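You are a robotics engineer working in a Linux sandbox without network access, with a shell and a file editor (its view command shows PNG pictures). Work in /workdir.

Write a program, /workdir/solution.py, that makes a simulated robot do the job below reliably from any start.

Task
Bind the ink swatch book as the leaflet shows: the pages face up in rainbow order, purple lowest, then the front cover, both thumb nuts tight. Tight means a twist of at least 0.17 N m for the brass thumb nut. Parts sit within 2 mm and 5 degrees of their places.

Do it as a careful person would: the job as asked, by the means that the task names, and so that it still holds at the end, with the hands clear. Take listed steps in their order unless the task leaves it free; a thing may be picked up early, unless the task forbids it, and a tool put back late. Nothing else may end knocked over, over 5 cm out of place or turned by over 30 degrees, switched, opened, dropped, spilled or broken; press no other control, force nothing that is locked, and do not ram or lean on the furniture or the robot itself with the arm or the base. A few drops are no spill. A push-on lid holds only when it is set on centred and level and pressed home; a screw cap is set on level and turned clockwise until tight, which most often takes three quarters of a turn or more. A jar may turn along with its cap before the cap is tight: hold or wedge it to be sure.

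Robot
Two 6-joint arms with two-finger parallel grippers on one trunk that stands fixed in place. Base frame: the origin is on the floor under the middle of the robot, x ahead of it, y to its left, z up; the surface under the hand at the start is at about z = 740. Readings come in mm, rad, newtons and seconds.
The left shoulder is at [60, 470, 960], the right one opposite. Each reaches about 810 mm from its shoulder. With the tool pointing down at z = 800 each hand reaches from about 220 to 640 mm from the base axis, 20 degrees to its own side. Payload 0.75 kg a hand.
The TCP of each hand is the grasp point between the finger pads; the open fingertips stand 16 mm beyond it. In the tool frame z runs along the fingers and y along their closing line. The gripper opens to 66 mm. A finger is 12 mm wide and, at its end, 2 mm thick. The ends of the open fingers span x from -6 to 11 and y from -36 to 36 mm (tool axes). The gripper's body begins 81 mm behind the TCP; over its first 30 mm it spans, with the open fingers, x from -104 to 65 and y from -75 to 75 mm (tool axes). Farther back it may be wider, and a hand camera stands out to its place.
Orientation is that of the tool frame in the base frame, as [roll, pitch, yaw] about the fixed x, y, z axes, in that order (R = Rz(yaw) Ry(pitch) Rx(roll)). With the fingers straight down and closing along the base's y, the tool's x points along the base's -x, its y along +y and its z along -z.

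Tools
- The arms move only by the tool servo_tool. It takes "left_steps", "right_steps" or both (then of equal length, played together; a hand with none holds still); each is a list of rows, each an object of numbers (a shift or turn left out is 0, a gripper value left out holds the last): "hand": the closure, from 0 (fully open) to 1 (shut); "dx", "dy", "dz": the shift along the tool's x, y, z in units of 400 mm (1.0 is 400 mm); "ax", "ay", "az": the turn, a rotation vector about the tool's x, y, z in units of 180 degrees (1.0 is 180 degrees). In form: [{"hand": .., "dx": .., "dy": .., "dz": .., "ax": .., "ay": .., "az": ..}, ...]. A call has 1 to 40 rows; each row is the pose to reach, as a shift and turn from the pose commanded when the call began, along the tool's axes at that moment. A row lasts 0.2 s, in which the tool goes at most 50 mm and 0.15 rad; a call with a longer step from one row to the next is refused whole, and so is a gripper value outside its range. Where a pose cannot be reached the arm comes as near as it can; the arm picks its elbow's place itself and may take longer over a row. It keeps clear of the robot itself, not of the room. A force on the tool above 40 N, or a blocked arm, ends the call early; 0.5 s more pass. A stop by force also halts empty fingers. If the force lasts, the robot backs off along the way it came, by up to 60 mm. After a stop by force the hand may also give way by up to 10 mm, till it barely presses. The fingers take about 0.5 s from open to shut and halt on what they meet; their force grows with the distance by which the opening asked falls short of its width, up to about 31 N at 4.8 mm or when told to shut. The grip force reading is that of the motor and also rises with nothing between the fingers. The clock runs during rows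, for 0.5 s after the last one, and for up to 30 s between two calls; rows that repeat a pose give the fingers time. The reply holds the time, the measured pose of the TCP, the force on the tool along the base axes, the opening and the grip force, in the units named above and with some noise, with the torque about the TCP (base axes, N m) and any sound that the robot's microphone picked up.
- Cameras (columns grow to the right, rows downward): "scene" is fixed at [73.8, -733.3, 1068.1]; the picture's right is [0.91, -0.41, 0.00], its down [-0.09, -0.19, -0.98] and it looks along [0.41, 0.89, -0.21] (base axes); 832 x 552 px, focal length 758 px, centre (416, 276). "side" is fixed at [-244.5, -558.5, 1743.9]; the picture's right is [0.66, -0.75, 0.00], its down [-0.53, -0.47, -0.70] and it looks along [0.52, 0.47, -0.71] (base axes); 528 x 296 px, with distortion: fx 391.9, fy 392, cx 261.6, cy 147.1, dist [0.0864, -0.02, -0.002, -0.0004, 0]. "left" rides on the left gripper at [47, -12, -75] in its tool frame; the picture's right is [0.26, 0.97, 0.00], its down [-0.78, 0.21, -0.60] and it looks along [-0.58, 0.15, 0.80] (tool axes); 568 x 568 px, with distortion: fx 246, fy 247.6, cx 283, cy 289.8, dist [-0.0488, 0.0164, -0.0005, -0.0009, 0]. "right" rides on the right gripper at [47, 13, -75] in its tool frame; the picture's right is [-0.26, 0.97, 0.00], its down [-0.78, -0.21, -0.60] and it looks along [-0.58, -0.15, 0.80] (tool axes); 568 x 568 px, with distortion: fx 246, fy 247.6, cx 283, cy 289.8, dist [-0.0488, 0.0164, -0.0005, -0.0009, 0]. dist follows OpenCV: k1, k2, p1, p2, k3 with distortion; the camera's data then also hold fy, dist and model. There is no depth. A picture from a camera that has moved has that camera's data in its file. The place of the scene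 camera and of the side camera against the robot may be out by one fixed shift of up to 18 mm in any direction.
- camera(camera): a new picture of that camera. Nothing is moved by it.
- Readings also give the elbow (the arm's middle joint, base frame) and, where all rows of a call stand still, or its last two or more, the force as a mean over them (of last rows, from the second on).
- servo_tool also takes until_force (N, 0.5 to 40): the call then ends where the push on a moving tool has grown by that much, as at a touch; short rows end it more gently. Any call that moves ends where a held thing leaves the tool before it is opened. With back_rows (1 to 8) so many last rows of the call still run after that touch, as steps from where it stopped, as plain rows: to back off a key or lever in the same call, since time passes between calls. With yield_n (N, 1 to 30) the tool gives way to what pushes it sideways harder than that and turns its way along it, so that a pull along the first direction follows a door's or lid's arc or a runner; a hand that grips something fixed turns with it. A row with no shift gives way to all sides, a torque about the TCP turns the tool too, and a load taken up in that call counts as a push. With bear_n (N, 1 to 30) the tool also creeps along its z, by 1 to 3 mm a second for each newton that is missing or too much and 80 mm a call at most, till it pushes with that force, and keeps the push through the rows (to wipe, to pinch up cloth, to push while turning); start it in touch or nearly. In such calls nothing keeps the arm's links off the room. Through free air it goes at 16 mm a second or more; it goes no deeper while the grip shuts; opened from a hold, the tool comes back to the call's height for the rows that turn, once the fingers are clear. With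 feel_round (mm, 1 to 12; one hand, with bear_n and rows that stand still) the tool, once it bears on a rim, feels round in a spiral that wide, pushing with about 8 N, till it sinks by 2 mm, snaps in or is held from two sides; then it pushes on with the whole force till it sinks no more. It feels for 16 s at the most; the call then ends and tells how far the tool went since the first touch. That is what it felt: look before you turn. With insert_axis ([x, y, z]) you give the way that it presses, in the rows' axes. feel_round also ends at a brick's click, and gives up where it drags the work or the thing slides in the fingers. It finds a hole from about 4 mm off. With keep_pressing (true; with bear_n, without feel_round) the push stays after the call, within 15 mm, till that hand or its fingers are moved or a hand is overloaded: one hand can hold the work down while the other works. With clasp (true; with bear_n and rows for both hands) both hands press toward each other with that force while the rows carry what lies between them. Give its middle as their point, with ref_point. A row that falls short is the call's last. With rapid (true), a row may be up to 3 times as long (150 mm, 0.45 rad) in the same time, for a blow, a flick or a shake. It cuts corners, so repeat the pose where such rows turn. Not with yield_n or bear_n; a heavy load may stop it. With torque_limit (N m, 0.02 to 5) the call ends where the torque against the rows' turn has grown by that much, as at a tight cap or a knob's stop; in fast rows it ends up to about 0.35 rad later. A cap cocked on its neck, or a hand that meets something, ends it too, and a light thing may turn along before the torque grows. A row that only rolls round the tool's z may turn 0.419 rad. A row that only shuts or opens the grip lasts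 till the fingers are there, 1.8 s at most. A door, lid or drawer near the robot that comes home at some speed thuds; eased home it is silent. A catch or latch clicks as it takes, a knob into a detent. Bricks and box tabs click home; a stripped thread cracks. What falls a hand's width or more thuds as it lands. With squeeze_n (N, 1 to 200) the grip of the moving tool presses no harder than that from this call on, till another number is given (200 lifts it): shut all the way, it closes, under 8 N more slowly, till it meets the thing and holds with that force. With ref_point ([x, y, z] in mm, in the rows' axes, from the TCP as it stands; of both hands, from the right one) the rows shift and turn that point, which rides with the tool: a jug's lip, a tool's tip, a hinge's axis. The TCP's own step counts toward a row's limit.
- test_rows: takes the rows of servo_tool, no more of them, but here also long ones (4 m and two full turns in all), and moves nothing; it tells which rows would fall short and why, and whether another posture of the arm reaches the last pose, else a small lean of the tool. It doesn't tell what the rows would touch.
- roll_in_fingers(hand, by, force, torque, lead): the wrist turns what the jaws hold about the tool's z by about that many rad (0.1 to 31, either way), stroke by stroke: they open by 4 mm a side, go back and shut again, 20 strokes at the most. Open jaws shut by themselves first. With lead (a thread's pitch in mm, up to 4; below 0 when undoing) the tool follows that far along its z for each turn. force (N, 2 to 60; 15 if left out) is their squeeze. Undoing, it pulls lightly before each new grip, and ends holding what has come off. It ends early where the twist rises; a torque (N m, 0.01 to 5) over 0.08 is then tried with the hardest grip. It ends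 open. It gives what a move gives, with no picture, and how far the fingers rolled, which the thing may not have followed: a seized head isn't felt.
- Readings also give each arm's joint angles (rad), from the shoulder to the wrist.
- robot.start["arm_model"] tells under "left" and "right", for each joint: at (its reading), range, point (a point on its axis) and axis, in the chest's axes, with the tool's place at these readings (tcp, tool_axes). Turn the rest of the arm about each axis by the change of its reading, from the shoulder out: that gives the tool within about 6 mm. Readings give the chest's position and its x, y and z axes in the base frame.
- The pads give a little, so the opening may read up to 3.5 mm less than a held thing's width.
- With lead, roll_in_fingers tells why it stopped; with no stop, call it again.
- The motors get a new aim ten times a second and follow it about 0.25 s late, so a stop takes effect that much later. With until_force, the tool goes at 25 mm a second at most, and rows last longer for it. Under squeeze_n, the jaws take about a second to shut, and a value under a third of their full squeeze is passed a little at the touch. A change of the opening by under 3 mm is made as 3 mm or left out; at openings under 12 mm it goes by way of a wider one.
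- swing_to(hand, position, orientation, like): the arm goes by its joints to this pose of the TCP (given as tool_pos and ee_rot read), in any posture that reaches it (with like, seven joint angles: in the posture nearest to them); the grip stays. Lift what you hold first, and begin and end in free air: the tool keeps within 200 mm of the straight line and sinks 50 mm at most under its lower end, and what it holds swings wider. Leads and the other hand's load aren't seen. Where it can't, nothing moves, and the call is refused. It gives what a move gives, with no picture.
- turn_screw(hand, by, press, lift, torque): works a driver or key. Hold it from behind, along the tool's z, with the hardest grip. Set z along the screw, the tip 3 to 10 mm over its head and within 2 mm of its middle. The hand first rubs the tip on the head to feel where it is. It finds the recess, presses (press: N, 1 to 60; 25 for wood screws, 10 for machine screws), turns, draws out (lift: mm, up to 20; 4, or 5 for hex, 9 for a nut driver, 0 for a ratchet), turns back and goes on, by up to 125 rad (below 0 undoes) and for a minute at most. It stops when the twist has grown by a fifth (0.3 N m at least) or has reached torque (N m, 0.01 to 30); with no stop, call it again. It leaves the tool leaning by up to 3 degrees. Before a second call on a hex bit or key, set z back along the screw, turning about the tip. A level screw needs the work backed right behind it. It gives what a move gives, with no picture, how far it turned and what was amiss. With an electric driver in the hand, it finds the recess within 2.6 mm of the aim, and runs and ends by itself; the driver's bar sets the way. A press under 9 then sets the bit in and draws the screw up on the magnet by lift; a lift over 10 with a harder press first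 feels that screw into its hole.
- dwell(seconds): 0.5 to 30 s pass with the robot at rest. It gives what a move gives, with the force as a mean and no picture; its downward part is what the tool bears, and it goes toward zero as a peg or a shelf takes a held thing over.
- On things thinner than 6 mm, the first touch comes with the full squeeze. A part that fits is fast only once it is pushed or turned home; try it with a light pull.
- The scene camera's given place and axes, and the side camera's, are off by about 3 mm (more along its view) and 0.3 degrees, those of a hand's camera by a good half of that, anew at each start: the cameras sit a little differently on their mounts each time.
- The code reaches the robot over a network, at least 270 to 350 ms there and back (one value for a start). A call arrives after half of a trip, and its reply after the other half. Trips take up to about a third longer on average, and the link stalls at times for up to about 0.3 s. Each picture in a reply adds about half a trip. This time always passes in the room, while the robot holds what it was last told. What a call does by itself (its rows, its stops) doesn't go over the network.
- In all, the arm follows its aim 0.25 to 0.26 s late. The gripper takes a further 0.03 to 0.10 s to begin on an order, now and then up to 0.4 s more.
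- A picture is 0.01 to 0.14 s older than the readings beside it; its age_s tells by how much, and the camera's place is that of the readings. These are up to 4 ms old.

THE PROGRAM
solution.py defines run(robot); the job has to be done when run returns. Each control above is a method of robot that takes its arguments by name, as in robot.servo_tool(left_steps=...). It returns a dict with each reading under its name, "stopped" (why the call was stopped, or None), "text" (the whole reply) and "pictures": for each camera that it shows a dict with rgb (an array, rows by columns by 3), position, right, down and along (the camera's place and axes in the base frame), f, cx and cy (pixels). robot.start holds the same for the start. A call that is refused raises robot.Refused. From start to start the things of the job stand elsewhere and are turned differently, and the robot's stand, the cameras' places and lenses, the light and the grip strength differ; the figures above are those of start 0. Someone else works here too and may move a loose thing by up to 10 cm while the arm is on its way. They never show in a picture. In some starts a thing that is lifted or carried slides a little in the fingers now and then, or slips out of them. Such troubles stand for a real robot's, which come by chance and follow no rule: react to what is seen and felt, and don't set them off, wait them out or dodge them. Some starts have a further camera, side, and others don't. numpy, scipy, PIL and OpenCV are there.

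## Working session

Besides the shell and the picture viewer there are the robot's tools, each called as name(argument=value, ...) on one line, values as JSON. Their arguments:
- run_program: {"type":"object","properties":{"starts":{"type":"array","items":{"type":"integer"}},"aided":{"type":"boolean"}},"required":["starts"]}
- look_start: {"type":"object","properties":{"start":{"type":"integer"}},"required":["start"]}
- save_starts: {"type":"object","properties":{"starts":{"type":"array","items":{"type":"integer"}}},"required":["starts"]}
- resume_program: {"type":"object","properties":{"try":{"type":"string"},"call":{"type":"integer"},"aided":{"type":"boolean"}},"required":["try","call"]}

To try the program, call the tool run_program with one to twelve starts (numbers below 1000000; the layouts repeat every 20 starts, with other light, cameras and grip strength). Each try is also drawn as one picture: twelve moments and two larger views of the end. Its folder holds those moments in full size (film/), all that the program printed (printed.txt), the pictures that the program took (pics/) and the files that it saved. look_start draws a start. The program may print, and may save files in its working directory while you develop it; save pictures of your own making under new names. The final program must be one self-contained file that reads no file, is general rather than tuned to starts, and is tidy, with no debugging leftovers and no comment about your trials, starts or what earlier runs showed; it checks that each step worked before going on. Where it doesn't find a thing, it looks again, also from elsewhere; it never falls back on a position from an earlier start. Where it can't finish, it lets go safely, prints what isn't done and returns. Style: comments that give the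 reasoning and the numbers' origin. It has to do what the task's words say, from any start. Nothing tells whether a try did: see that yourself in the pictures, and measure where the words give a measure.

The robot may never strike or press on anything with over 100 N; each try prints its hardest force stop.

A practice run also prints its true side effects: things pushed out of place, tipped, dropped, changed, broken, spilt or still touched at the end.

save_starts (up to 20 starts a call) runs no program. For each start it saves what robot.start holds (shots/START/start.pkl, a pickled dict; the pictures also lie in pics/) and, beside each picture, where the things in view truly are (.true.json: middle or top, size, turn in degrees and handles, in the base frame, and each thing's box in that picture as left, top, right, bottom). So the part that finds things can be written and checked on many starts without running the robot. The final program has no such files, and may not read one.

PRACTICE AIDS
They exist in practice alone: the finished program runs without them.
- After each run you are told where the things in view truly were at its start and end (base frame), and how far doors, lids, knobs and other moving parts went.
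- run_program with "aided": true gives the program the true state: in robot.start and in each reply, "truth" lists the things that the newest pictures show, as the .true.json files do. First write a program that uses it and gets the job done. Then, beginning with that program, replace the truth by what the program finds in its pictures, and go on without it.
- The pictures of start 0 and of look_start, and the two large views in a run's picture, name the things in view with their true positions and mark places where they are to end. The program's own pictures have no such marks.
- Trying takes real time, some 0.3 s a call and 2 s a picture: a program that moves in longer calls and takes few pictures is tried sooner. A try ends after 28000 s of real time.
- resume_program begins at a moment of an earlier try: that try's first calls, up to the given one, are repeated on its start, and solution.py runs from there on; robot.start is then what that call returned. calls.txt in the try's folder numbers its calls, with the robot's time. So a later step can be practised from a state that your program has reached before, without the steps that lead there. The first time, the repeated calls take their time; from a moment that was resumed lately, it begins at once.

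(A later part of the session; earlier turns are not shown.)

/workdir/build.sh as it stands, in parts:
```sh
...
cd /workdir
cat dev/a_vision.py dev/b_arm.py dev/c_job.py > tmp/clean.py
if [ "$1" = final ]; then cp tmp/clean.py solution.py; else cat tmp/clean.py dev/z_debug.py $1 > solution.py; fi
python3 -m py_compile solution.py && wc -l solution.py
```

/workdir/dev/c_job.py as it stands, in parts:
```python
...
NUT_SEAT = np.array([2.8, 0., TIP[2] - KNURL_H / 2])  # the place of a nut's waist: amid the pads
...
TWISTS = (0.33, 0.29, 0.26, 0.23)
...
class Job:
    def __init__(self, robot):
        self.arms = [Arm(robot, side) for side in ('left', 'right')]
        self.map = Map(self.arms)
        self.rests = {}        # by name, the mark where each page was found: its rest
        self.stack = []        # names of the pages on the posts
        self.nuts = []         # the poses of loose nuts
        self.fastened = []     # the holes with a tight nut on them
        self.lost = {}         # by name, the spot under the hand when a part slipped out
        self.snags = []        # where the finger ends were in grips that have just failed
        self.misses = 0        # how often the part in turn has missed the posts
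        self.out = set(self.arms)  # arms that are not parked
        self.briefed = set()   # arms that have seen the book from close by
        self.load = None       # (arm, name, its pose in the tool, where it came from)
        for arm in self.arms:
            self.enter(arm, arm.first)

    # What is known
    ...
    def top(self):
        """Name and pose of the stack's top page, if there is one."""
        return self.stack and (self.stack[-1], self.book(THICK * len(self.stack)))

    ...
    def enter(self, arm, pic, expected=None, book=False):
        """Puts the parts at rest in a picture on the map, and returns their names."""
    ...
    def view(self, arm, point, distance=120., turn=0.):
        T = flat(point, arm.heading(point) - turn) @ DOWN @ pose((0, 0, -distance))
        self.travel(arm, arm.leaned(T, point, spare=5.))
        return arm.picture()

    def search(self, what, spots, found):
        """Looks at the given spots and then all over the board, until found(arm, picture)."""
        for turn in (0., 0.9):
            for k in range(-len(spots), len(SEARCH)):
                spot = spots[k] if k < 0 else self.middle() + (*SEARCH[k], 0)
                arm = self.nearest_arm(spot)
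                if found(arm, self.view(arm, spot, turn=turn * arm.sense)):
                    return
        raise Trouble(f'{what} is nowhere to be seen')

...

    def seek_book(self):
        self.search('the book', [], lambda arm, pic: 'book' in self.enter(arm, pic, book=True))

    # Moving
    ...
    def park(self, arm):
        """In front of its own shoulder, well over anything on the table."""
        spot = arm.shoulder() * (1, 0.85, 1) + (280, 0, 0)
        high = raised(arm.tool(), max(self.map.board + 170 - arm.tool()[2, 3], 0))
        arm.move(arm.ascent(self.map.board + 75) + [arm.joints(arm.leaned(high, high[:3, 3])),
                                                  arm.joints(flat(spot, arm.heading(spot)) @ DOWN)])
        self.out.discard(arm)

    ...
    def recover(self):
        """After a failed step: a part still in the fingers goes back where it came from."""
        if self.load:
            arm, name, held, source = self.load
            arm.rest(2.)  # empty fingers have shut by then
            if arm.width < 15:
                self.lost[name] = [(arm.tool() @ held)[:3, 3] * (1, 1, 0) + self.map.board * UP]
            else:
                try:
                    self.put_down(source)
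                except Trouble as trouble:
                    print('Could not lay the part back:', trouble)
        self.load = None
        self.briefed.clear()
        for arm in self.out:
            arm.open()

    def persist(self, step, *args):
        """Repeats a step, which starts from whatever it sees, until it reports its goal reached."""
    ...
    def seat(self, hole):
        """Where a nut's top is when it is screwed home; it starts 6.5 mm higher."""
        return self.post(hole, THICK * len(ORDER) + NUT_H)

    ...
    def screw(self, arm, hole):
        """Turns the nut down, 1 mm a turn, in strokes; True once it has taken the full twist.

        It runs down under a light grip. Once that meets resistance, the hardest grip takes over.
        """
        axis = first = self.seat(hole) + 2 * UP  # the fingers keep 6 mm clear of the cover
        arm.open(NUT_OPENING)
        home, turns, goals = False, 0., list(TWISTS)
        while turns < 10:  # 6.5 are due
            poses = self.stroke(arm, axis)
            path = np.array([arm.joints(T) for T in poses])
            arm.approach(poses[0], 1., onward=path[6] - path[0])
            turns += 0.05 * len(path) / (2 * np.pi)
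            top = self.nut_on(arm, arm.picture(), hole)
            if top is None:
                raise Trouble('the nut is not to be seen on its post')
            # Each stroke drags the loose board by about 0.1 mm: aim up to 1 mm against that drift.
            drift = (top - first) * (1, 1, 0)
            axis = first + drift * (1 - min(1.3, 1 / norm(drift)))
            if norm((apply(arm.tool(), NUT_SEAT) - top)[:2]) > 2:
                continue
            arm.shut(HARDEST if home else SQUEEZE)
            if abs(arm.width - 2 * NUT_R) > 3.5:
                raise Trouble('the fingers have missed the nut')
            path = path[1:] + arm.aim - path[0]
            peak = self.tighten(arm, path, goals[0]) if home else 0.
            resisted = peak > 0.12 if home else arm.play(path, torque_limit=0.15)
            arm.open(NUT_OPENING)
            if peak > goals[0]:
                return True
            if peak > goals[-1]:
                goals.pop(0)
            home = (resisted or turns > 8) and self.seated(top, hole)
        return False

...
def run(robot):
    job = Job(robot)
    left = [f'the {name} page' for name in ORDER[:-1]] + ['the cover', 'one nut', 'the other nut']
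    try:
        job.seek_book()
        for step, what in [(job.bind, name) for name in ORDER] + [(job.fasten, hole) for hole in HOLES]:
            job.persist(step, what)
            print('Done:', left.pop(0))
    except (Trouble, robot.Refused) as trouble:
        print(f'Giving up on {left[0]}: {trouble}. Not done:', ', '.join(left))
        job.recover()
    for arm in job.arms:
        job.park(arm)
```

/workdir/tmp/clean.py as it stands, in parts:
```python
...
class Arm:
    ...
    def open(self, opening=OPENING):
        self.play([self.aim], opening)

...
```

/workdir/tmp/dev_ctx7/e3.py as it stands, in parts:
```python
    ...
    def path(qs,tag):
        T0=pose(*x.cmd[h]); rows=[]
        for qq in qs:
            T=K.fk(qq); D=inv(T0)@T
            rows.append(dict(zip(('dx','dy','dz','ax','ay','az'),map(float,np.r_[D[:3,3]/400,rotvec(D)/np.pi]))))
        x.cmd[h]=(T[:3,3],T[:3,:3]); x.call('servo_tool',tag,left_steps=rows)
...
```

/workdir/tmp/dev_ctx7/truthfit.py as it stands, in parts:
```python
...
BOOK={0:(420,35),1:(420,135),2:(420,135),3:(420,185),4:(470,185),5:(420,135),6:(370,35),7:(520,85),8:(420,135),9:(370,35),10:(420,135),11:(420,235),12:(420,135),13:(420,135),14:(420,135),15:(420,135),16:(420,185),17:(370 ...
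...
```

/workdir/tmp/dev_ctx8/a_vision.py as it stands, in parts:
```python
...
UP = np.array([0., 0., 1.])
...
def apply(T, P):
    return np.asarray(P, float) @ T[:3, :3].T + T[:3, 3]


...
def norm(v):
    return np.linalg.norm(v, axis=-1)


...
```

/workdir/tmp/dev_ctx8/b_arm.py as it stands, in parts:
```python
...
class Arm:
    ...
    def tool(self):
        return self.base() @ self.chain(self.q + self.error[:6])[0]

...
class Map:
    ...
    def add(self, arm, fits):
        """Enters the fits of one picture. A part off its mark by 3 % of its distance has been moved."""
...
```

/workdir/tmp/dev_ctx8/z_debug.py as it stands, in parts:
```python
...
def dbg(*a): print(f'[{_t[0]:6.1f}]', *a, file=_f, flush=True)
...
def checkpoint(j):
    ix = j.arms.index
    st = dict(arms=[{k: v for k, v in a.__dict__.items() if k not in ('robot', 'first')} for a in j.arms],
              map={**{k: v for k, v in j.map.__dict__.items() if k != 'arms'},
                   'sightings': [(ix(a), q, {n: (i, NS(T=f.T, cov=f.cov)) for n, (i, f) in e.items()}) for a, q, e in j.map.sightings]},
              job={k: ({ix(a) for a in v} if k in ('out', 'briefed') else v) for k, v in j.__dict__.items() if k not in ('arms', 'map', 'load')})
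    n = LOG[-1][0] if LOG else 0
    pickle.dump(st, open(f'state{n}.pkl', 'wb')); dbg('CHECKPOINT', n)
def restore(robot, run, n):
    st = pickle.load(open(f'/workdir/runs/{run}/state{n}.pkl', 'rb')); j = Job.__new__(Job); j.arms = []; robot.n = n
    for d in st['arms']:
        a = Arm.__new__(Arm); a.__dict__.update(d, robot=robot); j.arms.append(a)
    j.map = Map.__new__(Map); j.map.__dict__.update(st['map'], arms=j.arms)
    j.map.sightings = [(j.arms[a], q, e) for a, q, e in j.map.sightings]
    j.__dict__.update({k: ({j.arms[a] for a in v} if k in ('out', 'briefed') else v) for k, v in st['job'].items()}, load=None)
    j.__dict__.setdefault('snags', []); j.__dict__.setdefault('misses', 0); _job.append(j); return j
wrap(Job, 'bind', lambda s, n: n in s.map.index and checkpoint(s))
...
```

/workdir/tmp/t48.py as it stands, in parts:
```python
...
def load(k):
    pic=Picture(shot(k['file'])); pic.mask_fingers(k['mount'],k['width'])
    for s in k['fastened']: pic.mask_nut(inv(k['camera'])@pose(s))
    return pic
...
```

View /workdir/tmp/a.png

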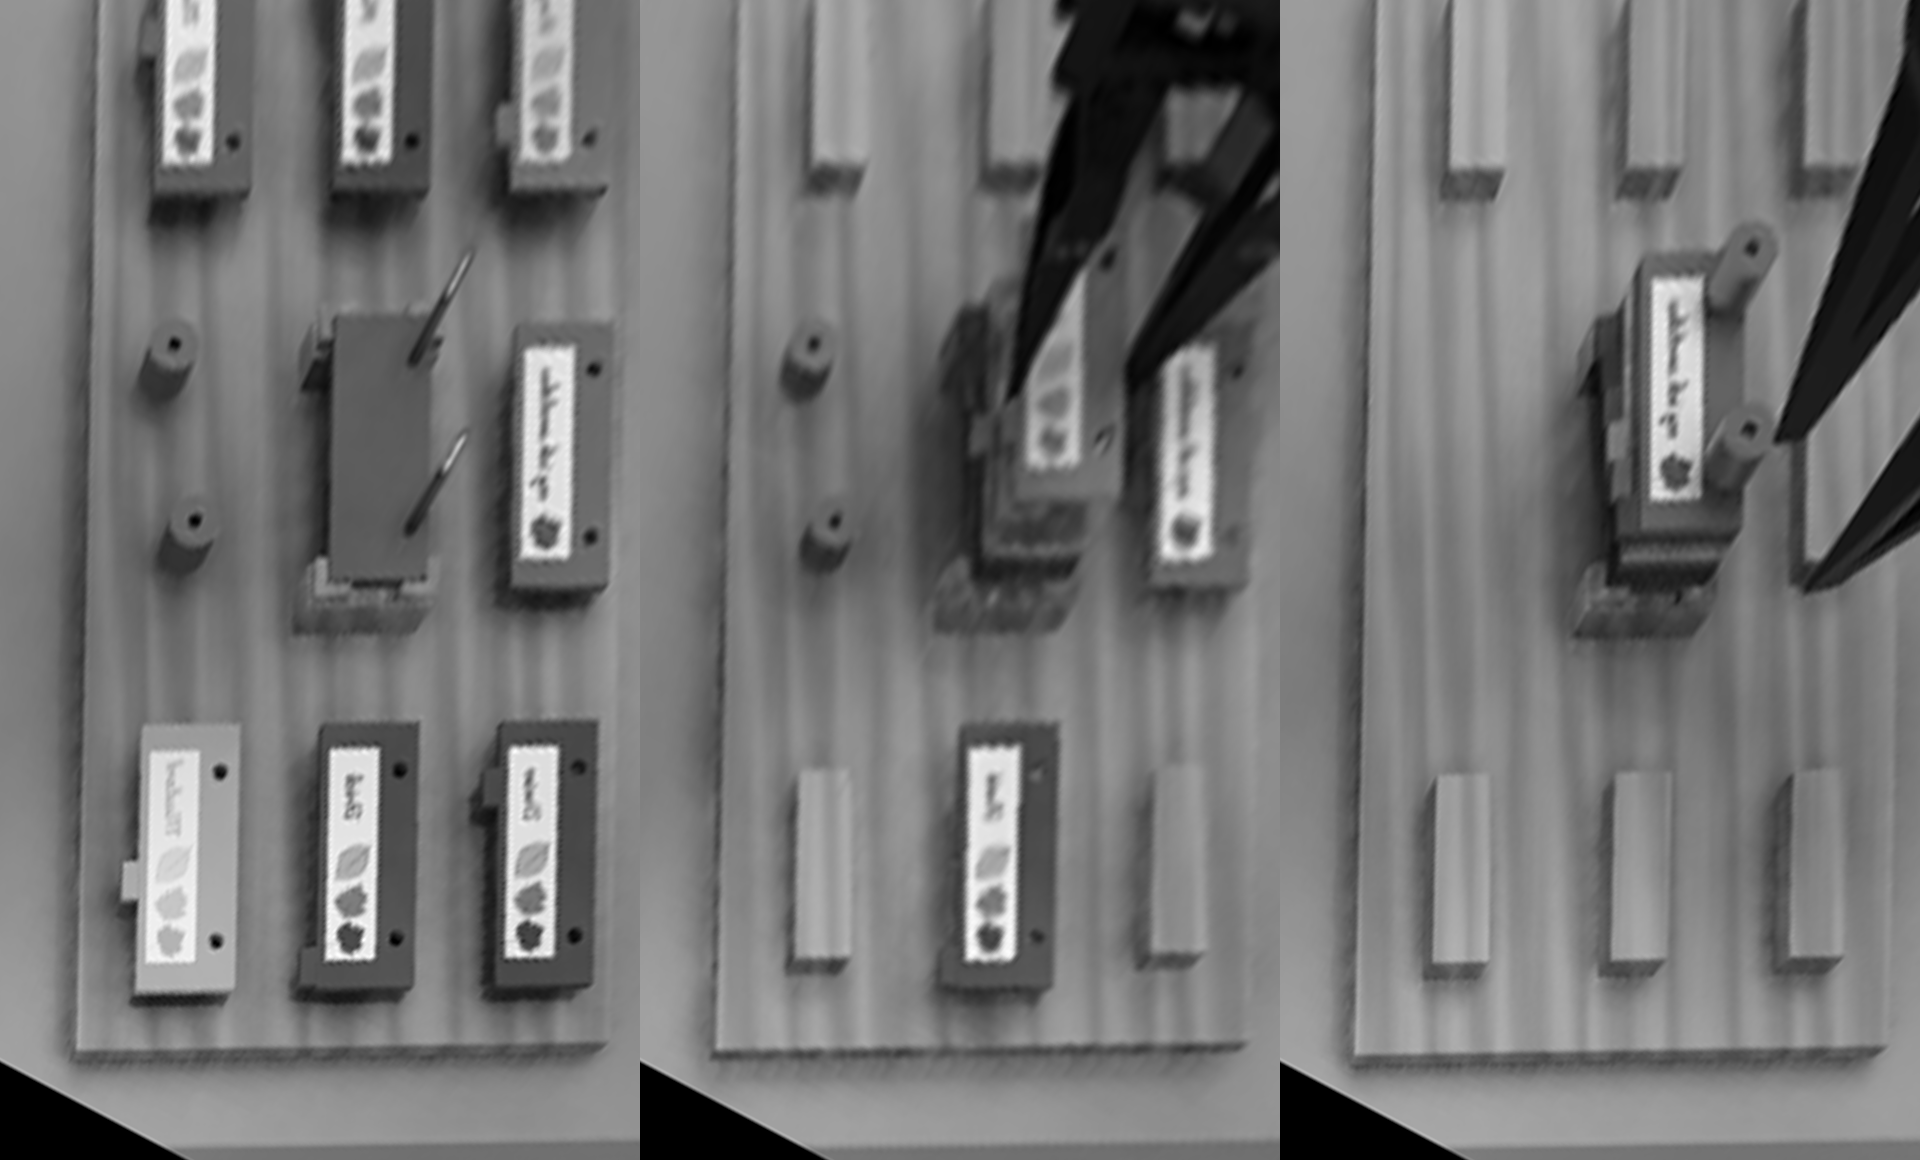

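```bash
cd /workdir; cat > tmp/t54.py <<'EOF'
import sys,glob,json,cv2,numpy as np,re
sys.path.insert(0,'dev')
from truthfit import BOOK
np.set_printoptions(precision=1,suppress=True,linewidth=220)
for run in sys.argv[1:]:
    s=int(run.split('start')[1]); bx,by=BOOK[s%20]
    c=json.load(open(f'runs/{run}/pics/000_scene.json')); R=np.array([c['right'],c['down'],c['along']]); p=np.array(c['position'])
    sg=np.sign(p[1]-by)
    ys=sg*np.arange(215,275,.25)
    def prof(f):
        im=cv2.imread(f).astype(np.float32)
        X,Y=np.meshgrid(np.arange(-90,90,1.)+bx,ys+by)
        P=(np.stack([X,Y,X*0+750],-1)-p)@R.T
        o=cv2.remap(im,np.float32(P[...,0]/P[...,2]*c['f']+c['cx']),np.float32(P[...,1]/P[...,2]*c['f']+c['cy']),cv2.INTER_CUBIC)
        return np.gradient(cv2.GaussianBlur(np.median(o,1),(1,9),0),axis=0)
    fs=sorted(glob.glob(f'runs/{run}/film/*.png')); ps=[prof(f) for f in fs]
    out=[]
    for f,q in zip(fs,ps):
        k=np.arange(-24,25); sc=[(np.roll(q,-i,0)[40:-30]*ps[0][40:-30]).sum() for i in k]
        out.append(f"{f.split('_')[-1][:-4]}:{sg*k[np.argmax(sc)]/4:+.2f}")
    print(run,' '.join(out),'| fasten at',re.findall(r'\[ *([0-9.]+)\] FASTEN',open(f'runs/{run}/dbg.txt').read()))
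EOF
python3 tmp/t54.py $(ls runs | grep 032_)
```

```text
032_start200 0s:+6.00 47s:+6.00 97s:+6.00 192s:+6.00 303s:+6.00 466s:+6.00 648s:+6.00 817s:+6.00 1018s:+6.00 1400s:+6.00 1729s:+6.00 2023s:+6.00 | fasten at ['522.7', '585.6', '1145.1', '1217.8', '1293.5']
032_start202 0s:-6.00 50s:-6.00 100s:-6.00 167s:-6.00 268s:-6.00 411s:-6.00 635s:-6.00 795s:-6.00 993s:-6.00 1231s:-6.00 1517s:-6.00 1795s:-6.00 | fasten at ['533.2', '594.0', '1155.7', '1224.3']
032_start203 0s:+6.00 48s:+6.00 102s:+6.00 165s:+6.00 259s:+6.00 403s:+6.00 645s:+6.00 810s:+6.00 1007s:+6.00 1259s:+6.00 1553s:+6.00 1829s:+6.00 | fasten at ['497.7', '526.8', '559.4', '591.3', '657.4', '1177.9', '1233.9', '1297.7']
032_start205 0s:-6.00 48s:-6.00 97s:-6.00 153s:-6.00 241s:-6.00 379s:-6.00 617s:-6.00 776s:-6.00 974s:-6.00 1202s:-6.00 1492s:-6.00 1784s:-6.00 | fasten at ['497.3', '563.2', '1133.2', '1195.8']
032_start207 0s:-6.00 49s:-6.00 110s:-6.00 208s:-6.00 328s:-6.00 512s:-6.00 742s:-6.00 914s:-6.00 1143s:-6.00 1485s:-6.00 1836s:-6.00 2213s:-6.00 | fasten at ['655.5', '721.2', '1367.4', '1446.6']
032_start208 0s:+0.25 47s:+0.25 101s:+0.25 164s:+0.25 265s:+0.25 405s:+0.25 657s:+0.25 816s:+0.25 1022s:+0.25 1262s:+0.25 1558s:+0.25 1829s:+0.25 | fasten at ['515.1', '545.3', '603.6', '1161.6', '1232.6']
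032_start210 0s:+6.00 50s:+6.00 101s:+6.00 166s:+6.00 264s:+6.00 411s:+6.00 664s:+6.00 829s:+6.00 1032s:+6.00 1280s:+6.00 1583s:+6.00 1856s:+6.00 | fasten at ['488.8', '549.0', '1108.0', '1185.3', '1801.9']
032_start212 0s:-6.00 50s:-6.00 135s:-6.00 212s:-6.00 414s:-6.00 662s:-6.00 922s:-6.00 1141s:-6.00 1566s:-6.00 1929s:-6.00 2504s:-6.00 2705s:-6.00 | fasten at ['474.1', '528.6', '1613.7', '1707.0', '1741.0', '1802.9']
032_start214 0s:-6.00 49s:-6.00 101s:-6.00 190s:-6.00 294s:-6.00 454s:-6.00 663s:-6.00 835s:-6.00 1039s:-6.00 1354s:-6.00 1679s:-6.00 1978s:-6.00 | fasten at ['586.3', '645.0', '1236.3', '1315.9']
032_start215 0s:+6.00 50s:+6.00 98s:+6.00 160s:+6.00 251s:+6.00 391s:+6.00 638s:+6.00 795s:+6.00 985s:+6.00 1218s:+6.00 1507s:+6.00 1764s:+6.00 | fasten at ['496.1', '554.9', '1125.2', '1189.9']
032_start216 0s:-6.00 49s:-6.00 129s:-6.00 211s:-6.00 330s:-6.00 649s:-6.00 810s:-6.00 1123s:-6.00 1381s:-6.00 1700s:-6.00 2324s:-6.00 2467s:-6.00 | fasten at ['449.8', '510.1', '1537.7', '1647.0', '1674.5', '1743.0']
032_start217 0s:+6.00 51s:+6.00 102s:+6.00 209s:+6.00 327s:+6.00 508s:+6.00 702s:+6.00 874s:+6.00 1086s:+6.00 1491s:+6.00 1842s:+6.00 2193s:+6.00 | fasten at ['643.6', '695.4', '1312.7', '1378.0', '1449.7']
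```

```bash
cd /workdir; python3 - <<'EOF'
import cv2,glob
print(cv2.imread('runs/032_start205/film/00_0s.png').shape, cv2.imread('runs/032_start205/pics/000_scene.png').shape)
s=open('tmp/t54.py').read()
s=s.replace("im=cv2.imread(f).astype(np.float32)","im=cv2.imread(f).astype(np.float32); z=im.shape[1]/(2*c['cx'])")
s=s.replace("np.float32(P[...,0]/P[...,2]*c['f']+c['cx'])","np.float32(z*(P[...,0]/P[...,2]*c['f']+c['cx']))").replace("np.float32(P[...,1]/P[...,2]*c['f']+c['cy'])","np.float32(z*(P[...,1]/P[...,2]*c['f']+c['cy']))").replace("215,275","195,295")
open('tmp/t54.py','w').write(s)
EOF
python3 tmp/t54.py $(ls runs | grep 032_)
```

```text
(400, 640, 3) (552, 832, 3)
032_start200 0s:-0.00 47s:-0.00 97s:-0.25 192s:-0.25 303s:-0.00 466s:-0.25 648s:-0.00 817s:-0.00 1018s:-0.00 1400s:-0.75 1729s:-0.50 2023s:-0.00 | fasten at ['522.7', '585.6', '1145.1', '1217.8', '1293.5']
032_start202 0s:+0.00 50s:-0.25 100s:-0.25 167s:-0.25 268s:+0.00 411s:+0.00 635s:+0.00 795s:+0.00 993s:+0.00 1231s:+0.00 1517s:+0.50 1795s:+1.00 | fasten at ['533.2', '594.0', '1155.7', '1224.3']
032_start203 0s:-0.00 48s:-0.25 102s:-0.25 165s:-0.25 259s:+0.25 403s:+0.25 645s:+0.25 810s:+0.25 1007s:+0.25 1259s:+0.75 1553s:+0.75 1829s:+1.00 | fasten at ['497.7', '526.8', '559.4', '591.3', '657.4', '1177.9', '1233.9', '1297.7']
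032_start205 0s:+0.00 48s:-0.25 97s:-0.25 153s:-0.25 241s:-0.25 379s:-0.25 617s:-0.25 776s:-0.25 974s:-0.25 1202s:+0.00 1492s:+0.75 1784s:+1.50 | fasten at ['497.3', '563.2', '1133.2', '1195.8']
032_start207 0s:+0.00 49s:+0.00 110s:+0.00 208s:+0.00 328s:+0.00 512s:-0.25 742s:-0.25 914s:+0.00 1143s:+0.25 1485s:+0.25 1836s:+0.50 2213s:+1.00 | fasten at ['655.5', '721.2', '1367.4', '1446.6']
032_start208 0s:+0.25 47s:-0.25 101s:-0.25 164s:-0.25 265s:-0.25 405s:-0.50 657s:-0.25 816s:-0.25 1022s:-0.25 1262s:-0.25 1558s:-0.25 1829s:+0.50 | fasten at ['515.1', '545.3', '603.6', '1161.6', '1232.6']
032_start210 0s:-0.00 50s:+0.50 101s:+0.50 166s:+0.75 264s:+0.75 411s:+0.75 664s:+0.75 829s:+0.75 1032s:+1.00 1280s:+1.50 1583s:+2.00 1856s:+2.00 | fasten at ['488.8', '549.0', '1108.0', '1185.3', '1801.9']
032_start212 0s:+0.00 50s:+0.25 135s:+0.25 212s:+0.25 414s:+0.25 662s:+0.25 922s:+0.25 1141s:+0.25 1566s:+0.25 1929s:+0.25 2504s:+0.25 2705s:-0.25 | fasten at ['474.1', '528.6', '1613.7', '1707.0', '1741.0', '1802.9']
032_start214 0s:+0.00 49s:-0.25 101s:-0.25 190s:-0.25 294s:-0.50 454s:-0.50 663s:-0.50 835s:-0.25 1039s:-0.25 1354s:-0.25 1679s:+0.50 1978s:+1.00 | fasten at ['586.3', '645.0', '1236.3', '1315.9']
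032_start215 0s:-0.00 50s:-0.00 98s:-0.00 160s:-0.00 251s:-0.00 391s:-0.00 638s:-0.00 795s:+0.25 985s:-0.00 1218s:+0.25 1507s:+1.00 1764s:+2.25 | fasten at ['496.1', '554.9', '1125.2', '1189.9']
032_start216 0s:+0.00 49s:-0.25 129s:-0.25 211s:-0.25 330s:-0.50 649s:-0.50 810s:-0.25 1123s:+0.00 1381s:-0.50 1700s:-0.50 2324s:+0.00 2467s:-0.25 | fasten at ['449.8', '510.1', '1537.7', '1647.0', '1674.5', '1743.0']
032_start217 0s:-0.75 51s:-1.00 102s:-1.00 209s:-1.00 327s:-1.00 508s:-1.00 702s:-1.00 874s:-1.00 1086s:-1.00 1491s:-1.00 1842s:-1.00 2193s:-0.75 | fasten at ['643.6', '695.4', '1312.7', '1378.0', '1449.7']
```

```bash
cd /workdir; cat > tmp/t55.py <<'EOF'
import re,sys,numpy as np
np.set_printoptions(precision=1,suppress=True,linewidth=260)
for run in sys.argv[1:]:
    txt=open(f'runs/{run}/dbg.txt').read(); print('==',run)
    for part in txt.split('FASTEN')[1:]:
        z=np.array([[float(v) for v in x.split(',')] for x in re.findall(r'nut_on \(array\(\[([^\]]*)\]',part)])
        t=np.array([[float(v) for v in x.split(',')] for x in re.findall(r"'in tool', array\(\[([^\]]*)\]",part)])
        print(part.split('\n')[0])
        if len(z)>6:
            print('  x',z[:,0]); print('  y',z[:,1]); print(' tx',t[:,0]); print(' ty',t[:,1])
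            F=np.array([[float(v) for v in x.split(',')] for x in re.findall(r"stroke None.*? F \[([^\]]*)\]",part)])[:20]; print('  F end',F.mean(0),F.std(0))
            F=np.array([[float(v) for v in x.split(',')] for x in re.findall(r"shut went.*? F \[([^\]]*)\]",part)]); print('  F shut',F.mean(0),F.std(0))
EOF
python3 tmp/t55.py 032_start215 032_start205 032_start210 032_start207
```

```text
== 032_start215
 [14. 40.  0.] [439.76 173.85 800.81]
 [14. 40.  0.] [438.8  173.64 800.88]
  x [ 1.   0.7  0.8  0.4  0.3 -0.   0.3  0.3  0.3  0.1  0.1  0.3 -0.   0.3 -0.1 -0.2 -0.  -0.1 -0.1 -0.   0.1  0.1  0.2 -0.  -0.2 -0.1]
  y [ 0.1 -0.4  0.2  0.3  0.2  0.2  0.1  0.4  0.3  0.2  0.2  0.1  0.4 -0.   0.6  0.2  0.3  0.   0.1  0.3  0.2  0.3 -0.1  0.4  0.3  0.5]
 tx [-2.6 -1.1 -0.4 -1.7  0.3 -0.2 -0.1 -1.   0.1 -0.8 -0.3  0.3  0.1 -0.5 -0.1  0.6 -1.1  0.1  0.2 -0.9 -0.3 -0.8  0.2 -0.2  0.8  1.2]
 ty [-0.  -1.1 -0.1 -0.   0.3  0.5  0.1 -0.7 -0.3 -0.1 -1.  -0.1  0.8  0.3  0.4  0.3  0.2  0.4 -0.7  0.5  0.4  0.7  0.3  0.   0.2 -1.4]
  F end [ 0.1 -0.3  5.8] [1.1 1.  1.8]
  F shut [-0.3 -0.6  2.6] [1.  1.  1.5]
 [ 14. -40.   0.] [437.88  93.64 800.88]
 [ 14. -40.   0.] [438.6   94.5  801.13]
  x [ 0.8  0.2 -0.3 -0.4 -0.5 -0.7 -0.7 -0.7 -0.2 -0.8 -0.8 -0.5 -1.  -0.8 -0.8 -1.1 -0.7 -0.7 -1.1 -1.  -1.  -0.9 -1.1 -1.1 -0.9 -0.9 -0.3]
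  y [-0.4 -0.6 -0.6 -0.5 -0.2  0.1 -0.   0.1  0.2  0.3  0.5  0.5  0.6  0.7  0.5  0.8  0.8  0.7  0.7  0.9  1.   1.   1.2  1.1  1.1  0.9  0.8]
 tx [-0.9 -0.1  0.8  0.2  0.5  1.6  0.8  1.1 -0.1  0.6  0.6 -0.1  0.9  0.7  0.7  0.6  0.7 -0.3  1.9  0.6  0.9  0.5  0.6 -0.1  0.6  0.6  0.8]
 ty [-0.1 -0.8 -0.4 -0.2 -0.5 -0.7 -0.7 -0.7 -0.2  0.   0.3 -0.4 -0.1  0.8 -0.3  1.2  0.9  0.5  0.1  0.7  0.3 -0.1 -0.1  0.3  0.4  0.7 -1.4]
  F end [-0.7 -0.7  5.8] [1.2 1.4 2.8]
  F shut [-1.2  0.2  2.2] [1.3 1.1 1.9]
== 032_start205
 [14. 40.  0.] [432.87 174.21 800.57]
 [14. 40.  0.] [431.94 174.42 800.65]
  x [ 0.5 -0.  -0.1 -0.1 -0.2 -0.3 -0.3 -0.1 -0.1  0.1 -0.1  0.4  0.1 -0.2  0.2  0.3  0.   0.1 -0.  -0.4  0.2 -0.2  0.2 -0.3 -0.1 -0.4 -0.2 -0. ]
  y [ 0.1  0.1  0.  -0.1  0.2  0.1  0.  -0.2 -0.3  0.  -0.3 -0.5 -0.  -0.2 -0.   0.  -0.1 -0.1  0.1  0.3  0.2  0.3 -0.1  0.2  0.2  0.2  0.1  0.9]
 tx [-1.2  0.5 -0.3  0.1 -0.4 -0.7  0.1 -0.5  0.6  0.8 -0.3 -0.7 -0.1 -0.3 -0.1 -0.1 -0.2 -0.   0.1  0.1  0.2 -0.1 -0.3  0.   0.6  0.5  0.7 -1.5]
 ty [ 0.4  0.  -0.7  0.3  0.2  0.1 -0.4 -0.2 -0.2  0.  -0.6 -0.3  0.2 -0.9 -0.3 -0.   0.4 -0.8 -0.6 -0.4  0.  -0.3  0.3  0.2 -1.  -0.6 -0.1 -3.4]
  F end [-0.1  0.2  4.1] [0.8 0.8 2. ]
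  F shut [ 0.6 -1.4  1.9] [0.8 0.8 1.3]
 [ 14. -40.   0.] [431.89  94.42 800.65]
 [ 14. -40.   0.] [431.09  94.96 800.78]
  x [ 0.9  0.1  0.2 -0.1  0.1 -0.5 -0.3 -0.6 -0.6 -0.4 -0.5 -0.5 -0.6 -0.7 -0.4 -0.5 -0.5 -0.6 -0.5 -0.4 -0.6 -0.9 -0.4 -0.6 -0.5 -0.5 -0.4 -0. ]
  y [-0.1 -0.3 -0.1 -0.2  0.1  0.1  0.5  0.5  0.6  0.3  0.7  0.8  0.5  0.4  0.8  0.7  0.7  0.8  0.8  0.6  0.9  0.9  1.   0.8  1.2  1.2  1.2  1.5]
 tx [-1.   0.6 -0.3  0.1  0.4 -0.3 -0.   0.4  0.2  0.4  0.7  0.5  0.6 -0.6  0.4  1.2  0.7  0.1 -0.7 -0.   0.5  0.  -0.7  0.9  0.7  0.6 -0.4 -2.4]
 ty [ 0.2 -0.8 -0.4  0.2 -0.7 -0.7  0.2  0.8 -0.2  1.1  0.   1.1  0.5  1.   0.6  0.9  1.1  1.5  0.7 -0.3  0.5  0.6  0.1  0.8  1.3  0.8  0.6 -1.1]
  F end [ 0.5 -0.5  5.7] [1.5 1.4 2.5]
  F shut [-0.5  0.   2.3] [0.9 1.6 1.7]
== 032_start210
 [14. 40.  0.] [432.08 177.45 800.25]
 [14. 40.  0.] [430.69 177.14 800.36]
  x [0.9 0.7 0.3 0.2 0.5 0.5 0.5 0.5 0.2 0.1 0.2 0.3 0.3 0.5 0.3 0.2 0.2 0.4 0.3 0.4 0.3 0.3 0.5 0.5 0.2 0.3 0.6 1.2]
  y [ 0.6  0.1 -0.1  0.1  0.1 -0.  -0.1  0.1  0.2 -0.   0.1  0.   0.2  0.2  0.3  0.1  0.2  0.1  0.3 -0.   0.4  0.2  0.2  0.3  0.3  0.4  0.3  0.7]
 tx [-0.9 -1.5 -0.2 -0.3 -0.4 -0.1 -1.2 -1.2 -0.7 -0.5 -0.1  0.2 -0.3 -1.4 -1.2 -0.3 -0.6  0.  -0.7  0.1 -1.2 -0.3 -0.9 -0.4 -0.2 -0.5 -0.4 -0.2]
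 ty [ 1.3 -0.  -0.5 -0.9 -0.7 -0.1 -0.2 -0.4 -0.4 -0.3 -0.5  0.1 -0.6  0.2 -0.2 -0.2 -0.2 -0.3 -0.1  0.1 -0.7 -0.4  0.3  0.  -0.2 -0.5  0.1  0.1]
  F end [ 0.7 -0.3  6.1] [1.2 1.  1.9]
  F shut [-0.2 -1.   1.7] [1.2 0.8 1.3]
 [ 14. -40.   0.] [430.39  97.14 800.36]
 [ 14. -40.   0.] [430.52  97.91 800.55]
  x [ 0.9  0.5  0.  -0.  -0.1  0.1  0.  -0.2 -0.1  0.1 -0.3 -0.2  0.  -0.2 -0.4 -0.4 -0.4  0.  -0.5  0.1  0.1  0.   0.4  0.2 -0.1 -0.2  0.1  0.1  0.7]
  y [-0.6 -1.  -0.6 -0.2  0.   0.1  0.1 -0.   0.4  0.   0.1 -0.1  0.2  0.3  0.5  0.5  0.6  0.7  0.5  0.7  0.9  0.2  0.7  0.5  0.4  0.3  0.6  0.6  1.5]
 tx [-0.5  0.2  0.1 -0.3 -0.2  0.5 -0.7  0.3  1.2 -0.2 -0.   0.5 -0.1  0.2  0.8  0.3  0.2 -0.1  0.  -0.7 -0.3  0.1  0.3 -0.8 -0.3  1.   0.1 -0.9 -1.4]
 ty [ 0.5 -1.4 -0.2 -1.2  0.4 -0.6 -0.3 -0.6  0.9 -0.2  0.5  0.5  0.5  0.4  1.   1.   0.3  1.3  0.3  0.7  0.4  0.   0.7  0.7  0.1  0.4  0.9  0.8 -1.2]
  F end [-0.1 -0.1  5.8] [1.5 1.4 1.6]
  F shut [-1.1  0.3  2.6] [1.5 1.5 1.7]
 [ 14. -40.   0.] [430.52  97.91 800.55]
== 032_start207
 [14. 40.  0.] [532.63 127.4  802.95]
 [14. 40.  0.] [531.09 127.69 803.06]
  x [ 1.2  0.6  1.  -1.  -0.9 -1.7 -1.8 -1.8 -1.8 -1.7 -1.9 -1.3 -1.9 -1.2 -1.7 -1.7 -2.  -1.6 -1.8 -2.  -1.8 -2.  -1.8 -1.7 -1.7 -1.9 -1.9 -1.2]
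  y [-0.1 -0.3 -0.8  0.  -0.7  0.   0.2  0.3  0.3  0.2  0.4  0.3  0.3  0.3  0.4  0.6  0.5  0.5  0.5  0.6  0.5  0.4  0.5  0.4  0.5  0.5  0.8  0.7]
 tx [-2.9 -0.8 -1.2  0.4  1.7  1.8  0.4  0.1  0.1  0.7  0.9  0.5  1.2  0.3  1.9  1.7  1.1  1.   0.5  0.6  0.8  1.6  0.9  0.1  1.4  0.4  0.7 -0.9]
 ty [-0.9 -1.6 -1.   0.2 -0.9 -0.3  0.6  0.7 -0.1  0.2 -0.2  0.7  0.8  0.1  0.3  0.9  0.3 -0.1 -0.4  1.4  0.9  0.9  0.7  0.3  0.8  0.8  0.6 -1.6]
  F end [-1.1 -0.1  1.9] [2.6 1.6 2.5]
  F shut [-0.4 -0.   2.2] [2.8 2.1 2.3]
 [ 14. -40.   0.] [530.71  47.69 803.06]
 [ 14. -40.   0.] [529.32  48.42 803.2 ]
  x [ 0.4  0.1 -0.3  0.4  0.2 -0.5  0.1  0.   0.1 -0.2  0.1  0.1 -0.1 -0.3 -0.2 -0.2 -0.1 -0.2  0.1  0.5 -0.2 -0.2 -0.1 -0.2  0.1 -0.2  0.1 -0.2  0.2 -0.4 -0.2 -0.3 -0.  -0.1 -0.3  0.6]
  y [-0.1 -0.5 -0.6 -1.2 -1.3 -0.5 -0.9 -0.8 -1.2 -0.7 -0.8 -0.6 -0.5 -0.5 -0.3 -0.7 -0.5 -0.3 -0.5 -1.  -1.  -0.8 -0.5 -0.6 -0.7 -0.2 -0.3 -0.7 -0.5 -0.   0.1  0.2 -0.3  0.2  0.3  0.7]
 tx [ 9.1 -1.4 -2.1 -1.3 -1.2 -1.4 -0.9 -1.4 -1.8 -1.  -1.3 -0.4 -0.6 -1.2 -0.4 -1.6 -0.6 -1.5 -0.9 -1.2 -0.8 -1.4  0.3 -0.8 -0.3 -0.4 -1.5 -0.5  0.3 -0.8  1.2 -0.3  0.2 -0.  -0.3  5.2]
 ty [ 0.2  0.1 -0.6 -2.1 -1.6 -0.2 -0.7 -1.7 -1.8 -0.7 -0.7 -0.6 -0.3 -1.3 -0.2 -0.5 -0.7 -1.3 -1.  -0.9 -1.4 -1.1 -1.5 -0.7 -0.6  0.2 -0.6 -0.8 -0.8 -0.8  0.5 -0.5 -0.5 -0.1 -0.5 -2. ]
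  F end [0.3 0.3 2.2] [2.6 1.8 2.4]
  F shut [-1.2  0.1  3.9] [2.  2.2 3.1]
```

```bash
cd /workdir; grep -l REFUSED runs/0[1-3]*/dbg.txt; python3 - <<'EOF'
p='dev/c_job.py'; s=open(p).read()
def rep(a,b):
    global s
    assert s.count(a)==1,(s.count(a),a); s=s.replace(a,b)
rep('''        axis = first = self.seat(hole) + 2 * UP  # the fingers keep 6 mm clear of the cover
''','''        axis = self.seat(hole) + 2 * UP  # the fingers keep 6 mm clear of the cover
''')
rep("home, turns, goals = False, 0., list(TWISTS)","home, turns, goals, tops = False, 0., list(TWISTS), []")
rep('''            # Each stroke drags the loose board by about 0.1 mm: aim up to 1 mm against that drift.
            drift = (top - first) * (1, 1, 0)
            axis = first + drift * (1 - min(1.3, 1 / norm(drift)))
            if norm((apply(arm.tool(), NUT_SEAT) - top)[:2]) > 2:
                continue
''','''            # The sagging arm drags the loose board a little with each stroke: aim against that drift.
            tops.append(top)
            drift = (top - tops[0])[:2]
            axis[:2] = top[:2] - 1.6 * drift / max(norm(drift), 0.7)
            if norm((apply(arm.tool(), NUT_SEAT) - top)[:2]) > 2.7:  # the pads are 4.75 to either side
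                continue
''')
rep('''            if peak > goals[0]:
                return True
''','''            if peak > goals[0]:
                print(f'The twist on the nut read {peak:.2f} N m.')
                return True
''')
rep('''        self.load = None       # (arm, name, its pose in the tool, where it came from)
''','''        self.load = None       # (arm, name, its pose in the tool, where it came from)
        # A picture with nothing to fit to can also end a step, with an empty or singular array.
        self.failures = (Trouble, robot.Refused, IndexError, ValueError)
''')
rep('''                except Trouble as trouble:
                    print('Could not lay the part back:', trouble)''','''                except self.failures as trouble:
                    print('Could not lay the part back:', trouble)''')
rep('''            except Trouble as trouble:
                print('Trying again:', trouble)''','''            except self.failures as trouble:
                print('Trying again:', trouble)''')
rep('''    def seek_book(self):
        self.search('the book', [], lambda arm, pic: 'book' in self.enter(arm, pic, book=True))
''','''    def seek_book(self):
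        return self.search('the book', [], lambda arm, pic: 'book' in self.enter(arm, pic, book=True))
''')
rep('''                if found(arm, self.view(arm, spot, turn=turn * arm.sense)):
                    return
''','''                if found(arm, self.view(arm, spot, turn=turn * arm.sense)):
                    return True
''')
rep('''        job.seek_book()
        for step''','''        job.persist(job.seek_book)
        for step''')
rep('''    except (Trouble, robot.Refused) as trouble:
        print(f'Giving up on {left[0]}: {trouble}. Not done:', ', '.join(left))
        job.recover()
    for arm in job.arms:
        job.park(arm)
''','''    except job.failures as trouble:
        print(f'Giving up on {left[0]}: {trouble}. Not done:', ', '.join(left))
        job.recover()
    for arm in job.arms:
        try:
            job.park(arm)
        except job.failures as trouble:
            print(f'The {arm.side} arm is not parked: {trouble}')
''')
open(p,'w').write(s)
p='dev/z_debug.py'; s=open(p).read()
rep("j.__dict__.setdefault('snags', []);","j.failures = (Trouble, robot.Refused, IndexError, ValueError); j.__dict__.setdefault('snags', []);")
rep("if k not in ('arms', 'map', 'load')","if k not in ('arms', 'map', 'load', 'failures')")
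open(p,'w').write(s)
EOF
./build.sh final; awk 'length>110{print FILENAME":"FNR": "length": "$0}' dev/a_vision.py dev/b_arm.py dev/c_job.py; python3 - <<'EOF'
import ast,re
src=open('/workdir/solution.py').read(); t=ast.parse(src)
names=set()
for n in ast.walk(t):
    if isinstance(n,(ast.FunctionDef,ast.ClassDef)): names.add(n.name)
for n in t.body:
    if isinstance(n,ast.Assign):
        for x in ast.walk(n.targets[0]):
            if isinstance(x,ast.Name): names.add(x.id)
print([n for n in names if len(re.findall(r'\b'+n+r'\b',src))<2])
print(sorted({a for a in re.findall(r'self\.(\w+)',src) if len(re.findall(r'\.'+a+r'\b',src))<2 and 'def '+a not in src}))
EOF
python3 -m pyflakes solution.py 2>&1 | head
```

```text
1551 solution.py
dev/a_vision.py:247: 113:     E = np.vstack([line(c[i - 1] - UP * h, c[i] - UP * h, ANY, step=2.) for i in range(12) for h in (0, KNURL_H)]
dev/a_vision.py:250: 112:                   + [ring(-UP * h, BORE_R, ANY, 12) for h in (0, NUT_H)] + [ring(-UP * NUT_H, BOSS_R, ANY, 20)])
dev/a_vision.py:486: 113:     guess = guess @ pose(shifts[np.argmax(brass + sweep(pic, guess, nut_edges(inv(guess)[:3, 3]), shifts, 0.8))])
dev/a_vision.py:491: 116:     return fit if fit.share > 0.7 and fit.seen > 18 and len(body) > 15 and np.median(blueness(body)) < 0.5 else None
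dev/c_job.py:55: 111:     """Points under and round the fingers' ends on their way from an opening to a width, for any tool poses."""
dev/c_job.py:345: 113:         cost = 3 * np.maximum(blocked - 1.5, 0) + (blocked > -4) * 10 * (CHOICES[:, 2] ** 2 + abs(CHOICES[:, 3]))
dev/c_job.py:492: 112:         T = np.array([pinch(apply(nut, NUT_WAIST), *way) for way in lattice(np.arange(0, 360, 6) * DEG, LEANS)])
dev/c_job.py:523: 115:         spots = [spot for spot in apply(self.book(NUT_R - BOOK_TOP), lattice((-100, -80), range(-60, 61, 30), [0]))
dev/c_job.py:533: 112:         self.search('a loose nut', self.lost.pop('nut', []) + [nut[:3, 3] for nut in self.nuts], self.spot_nuts)
[]
['NOISE', 'SPREAD']
python3.13: No module named pyflakes
```

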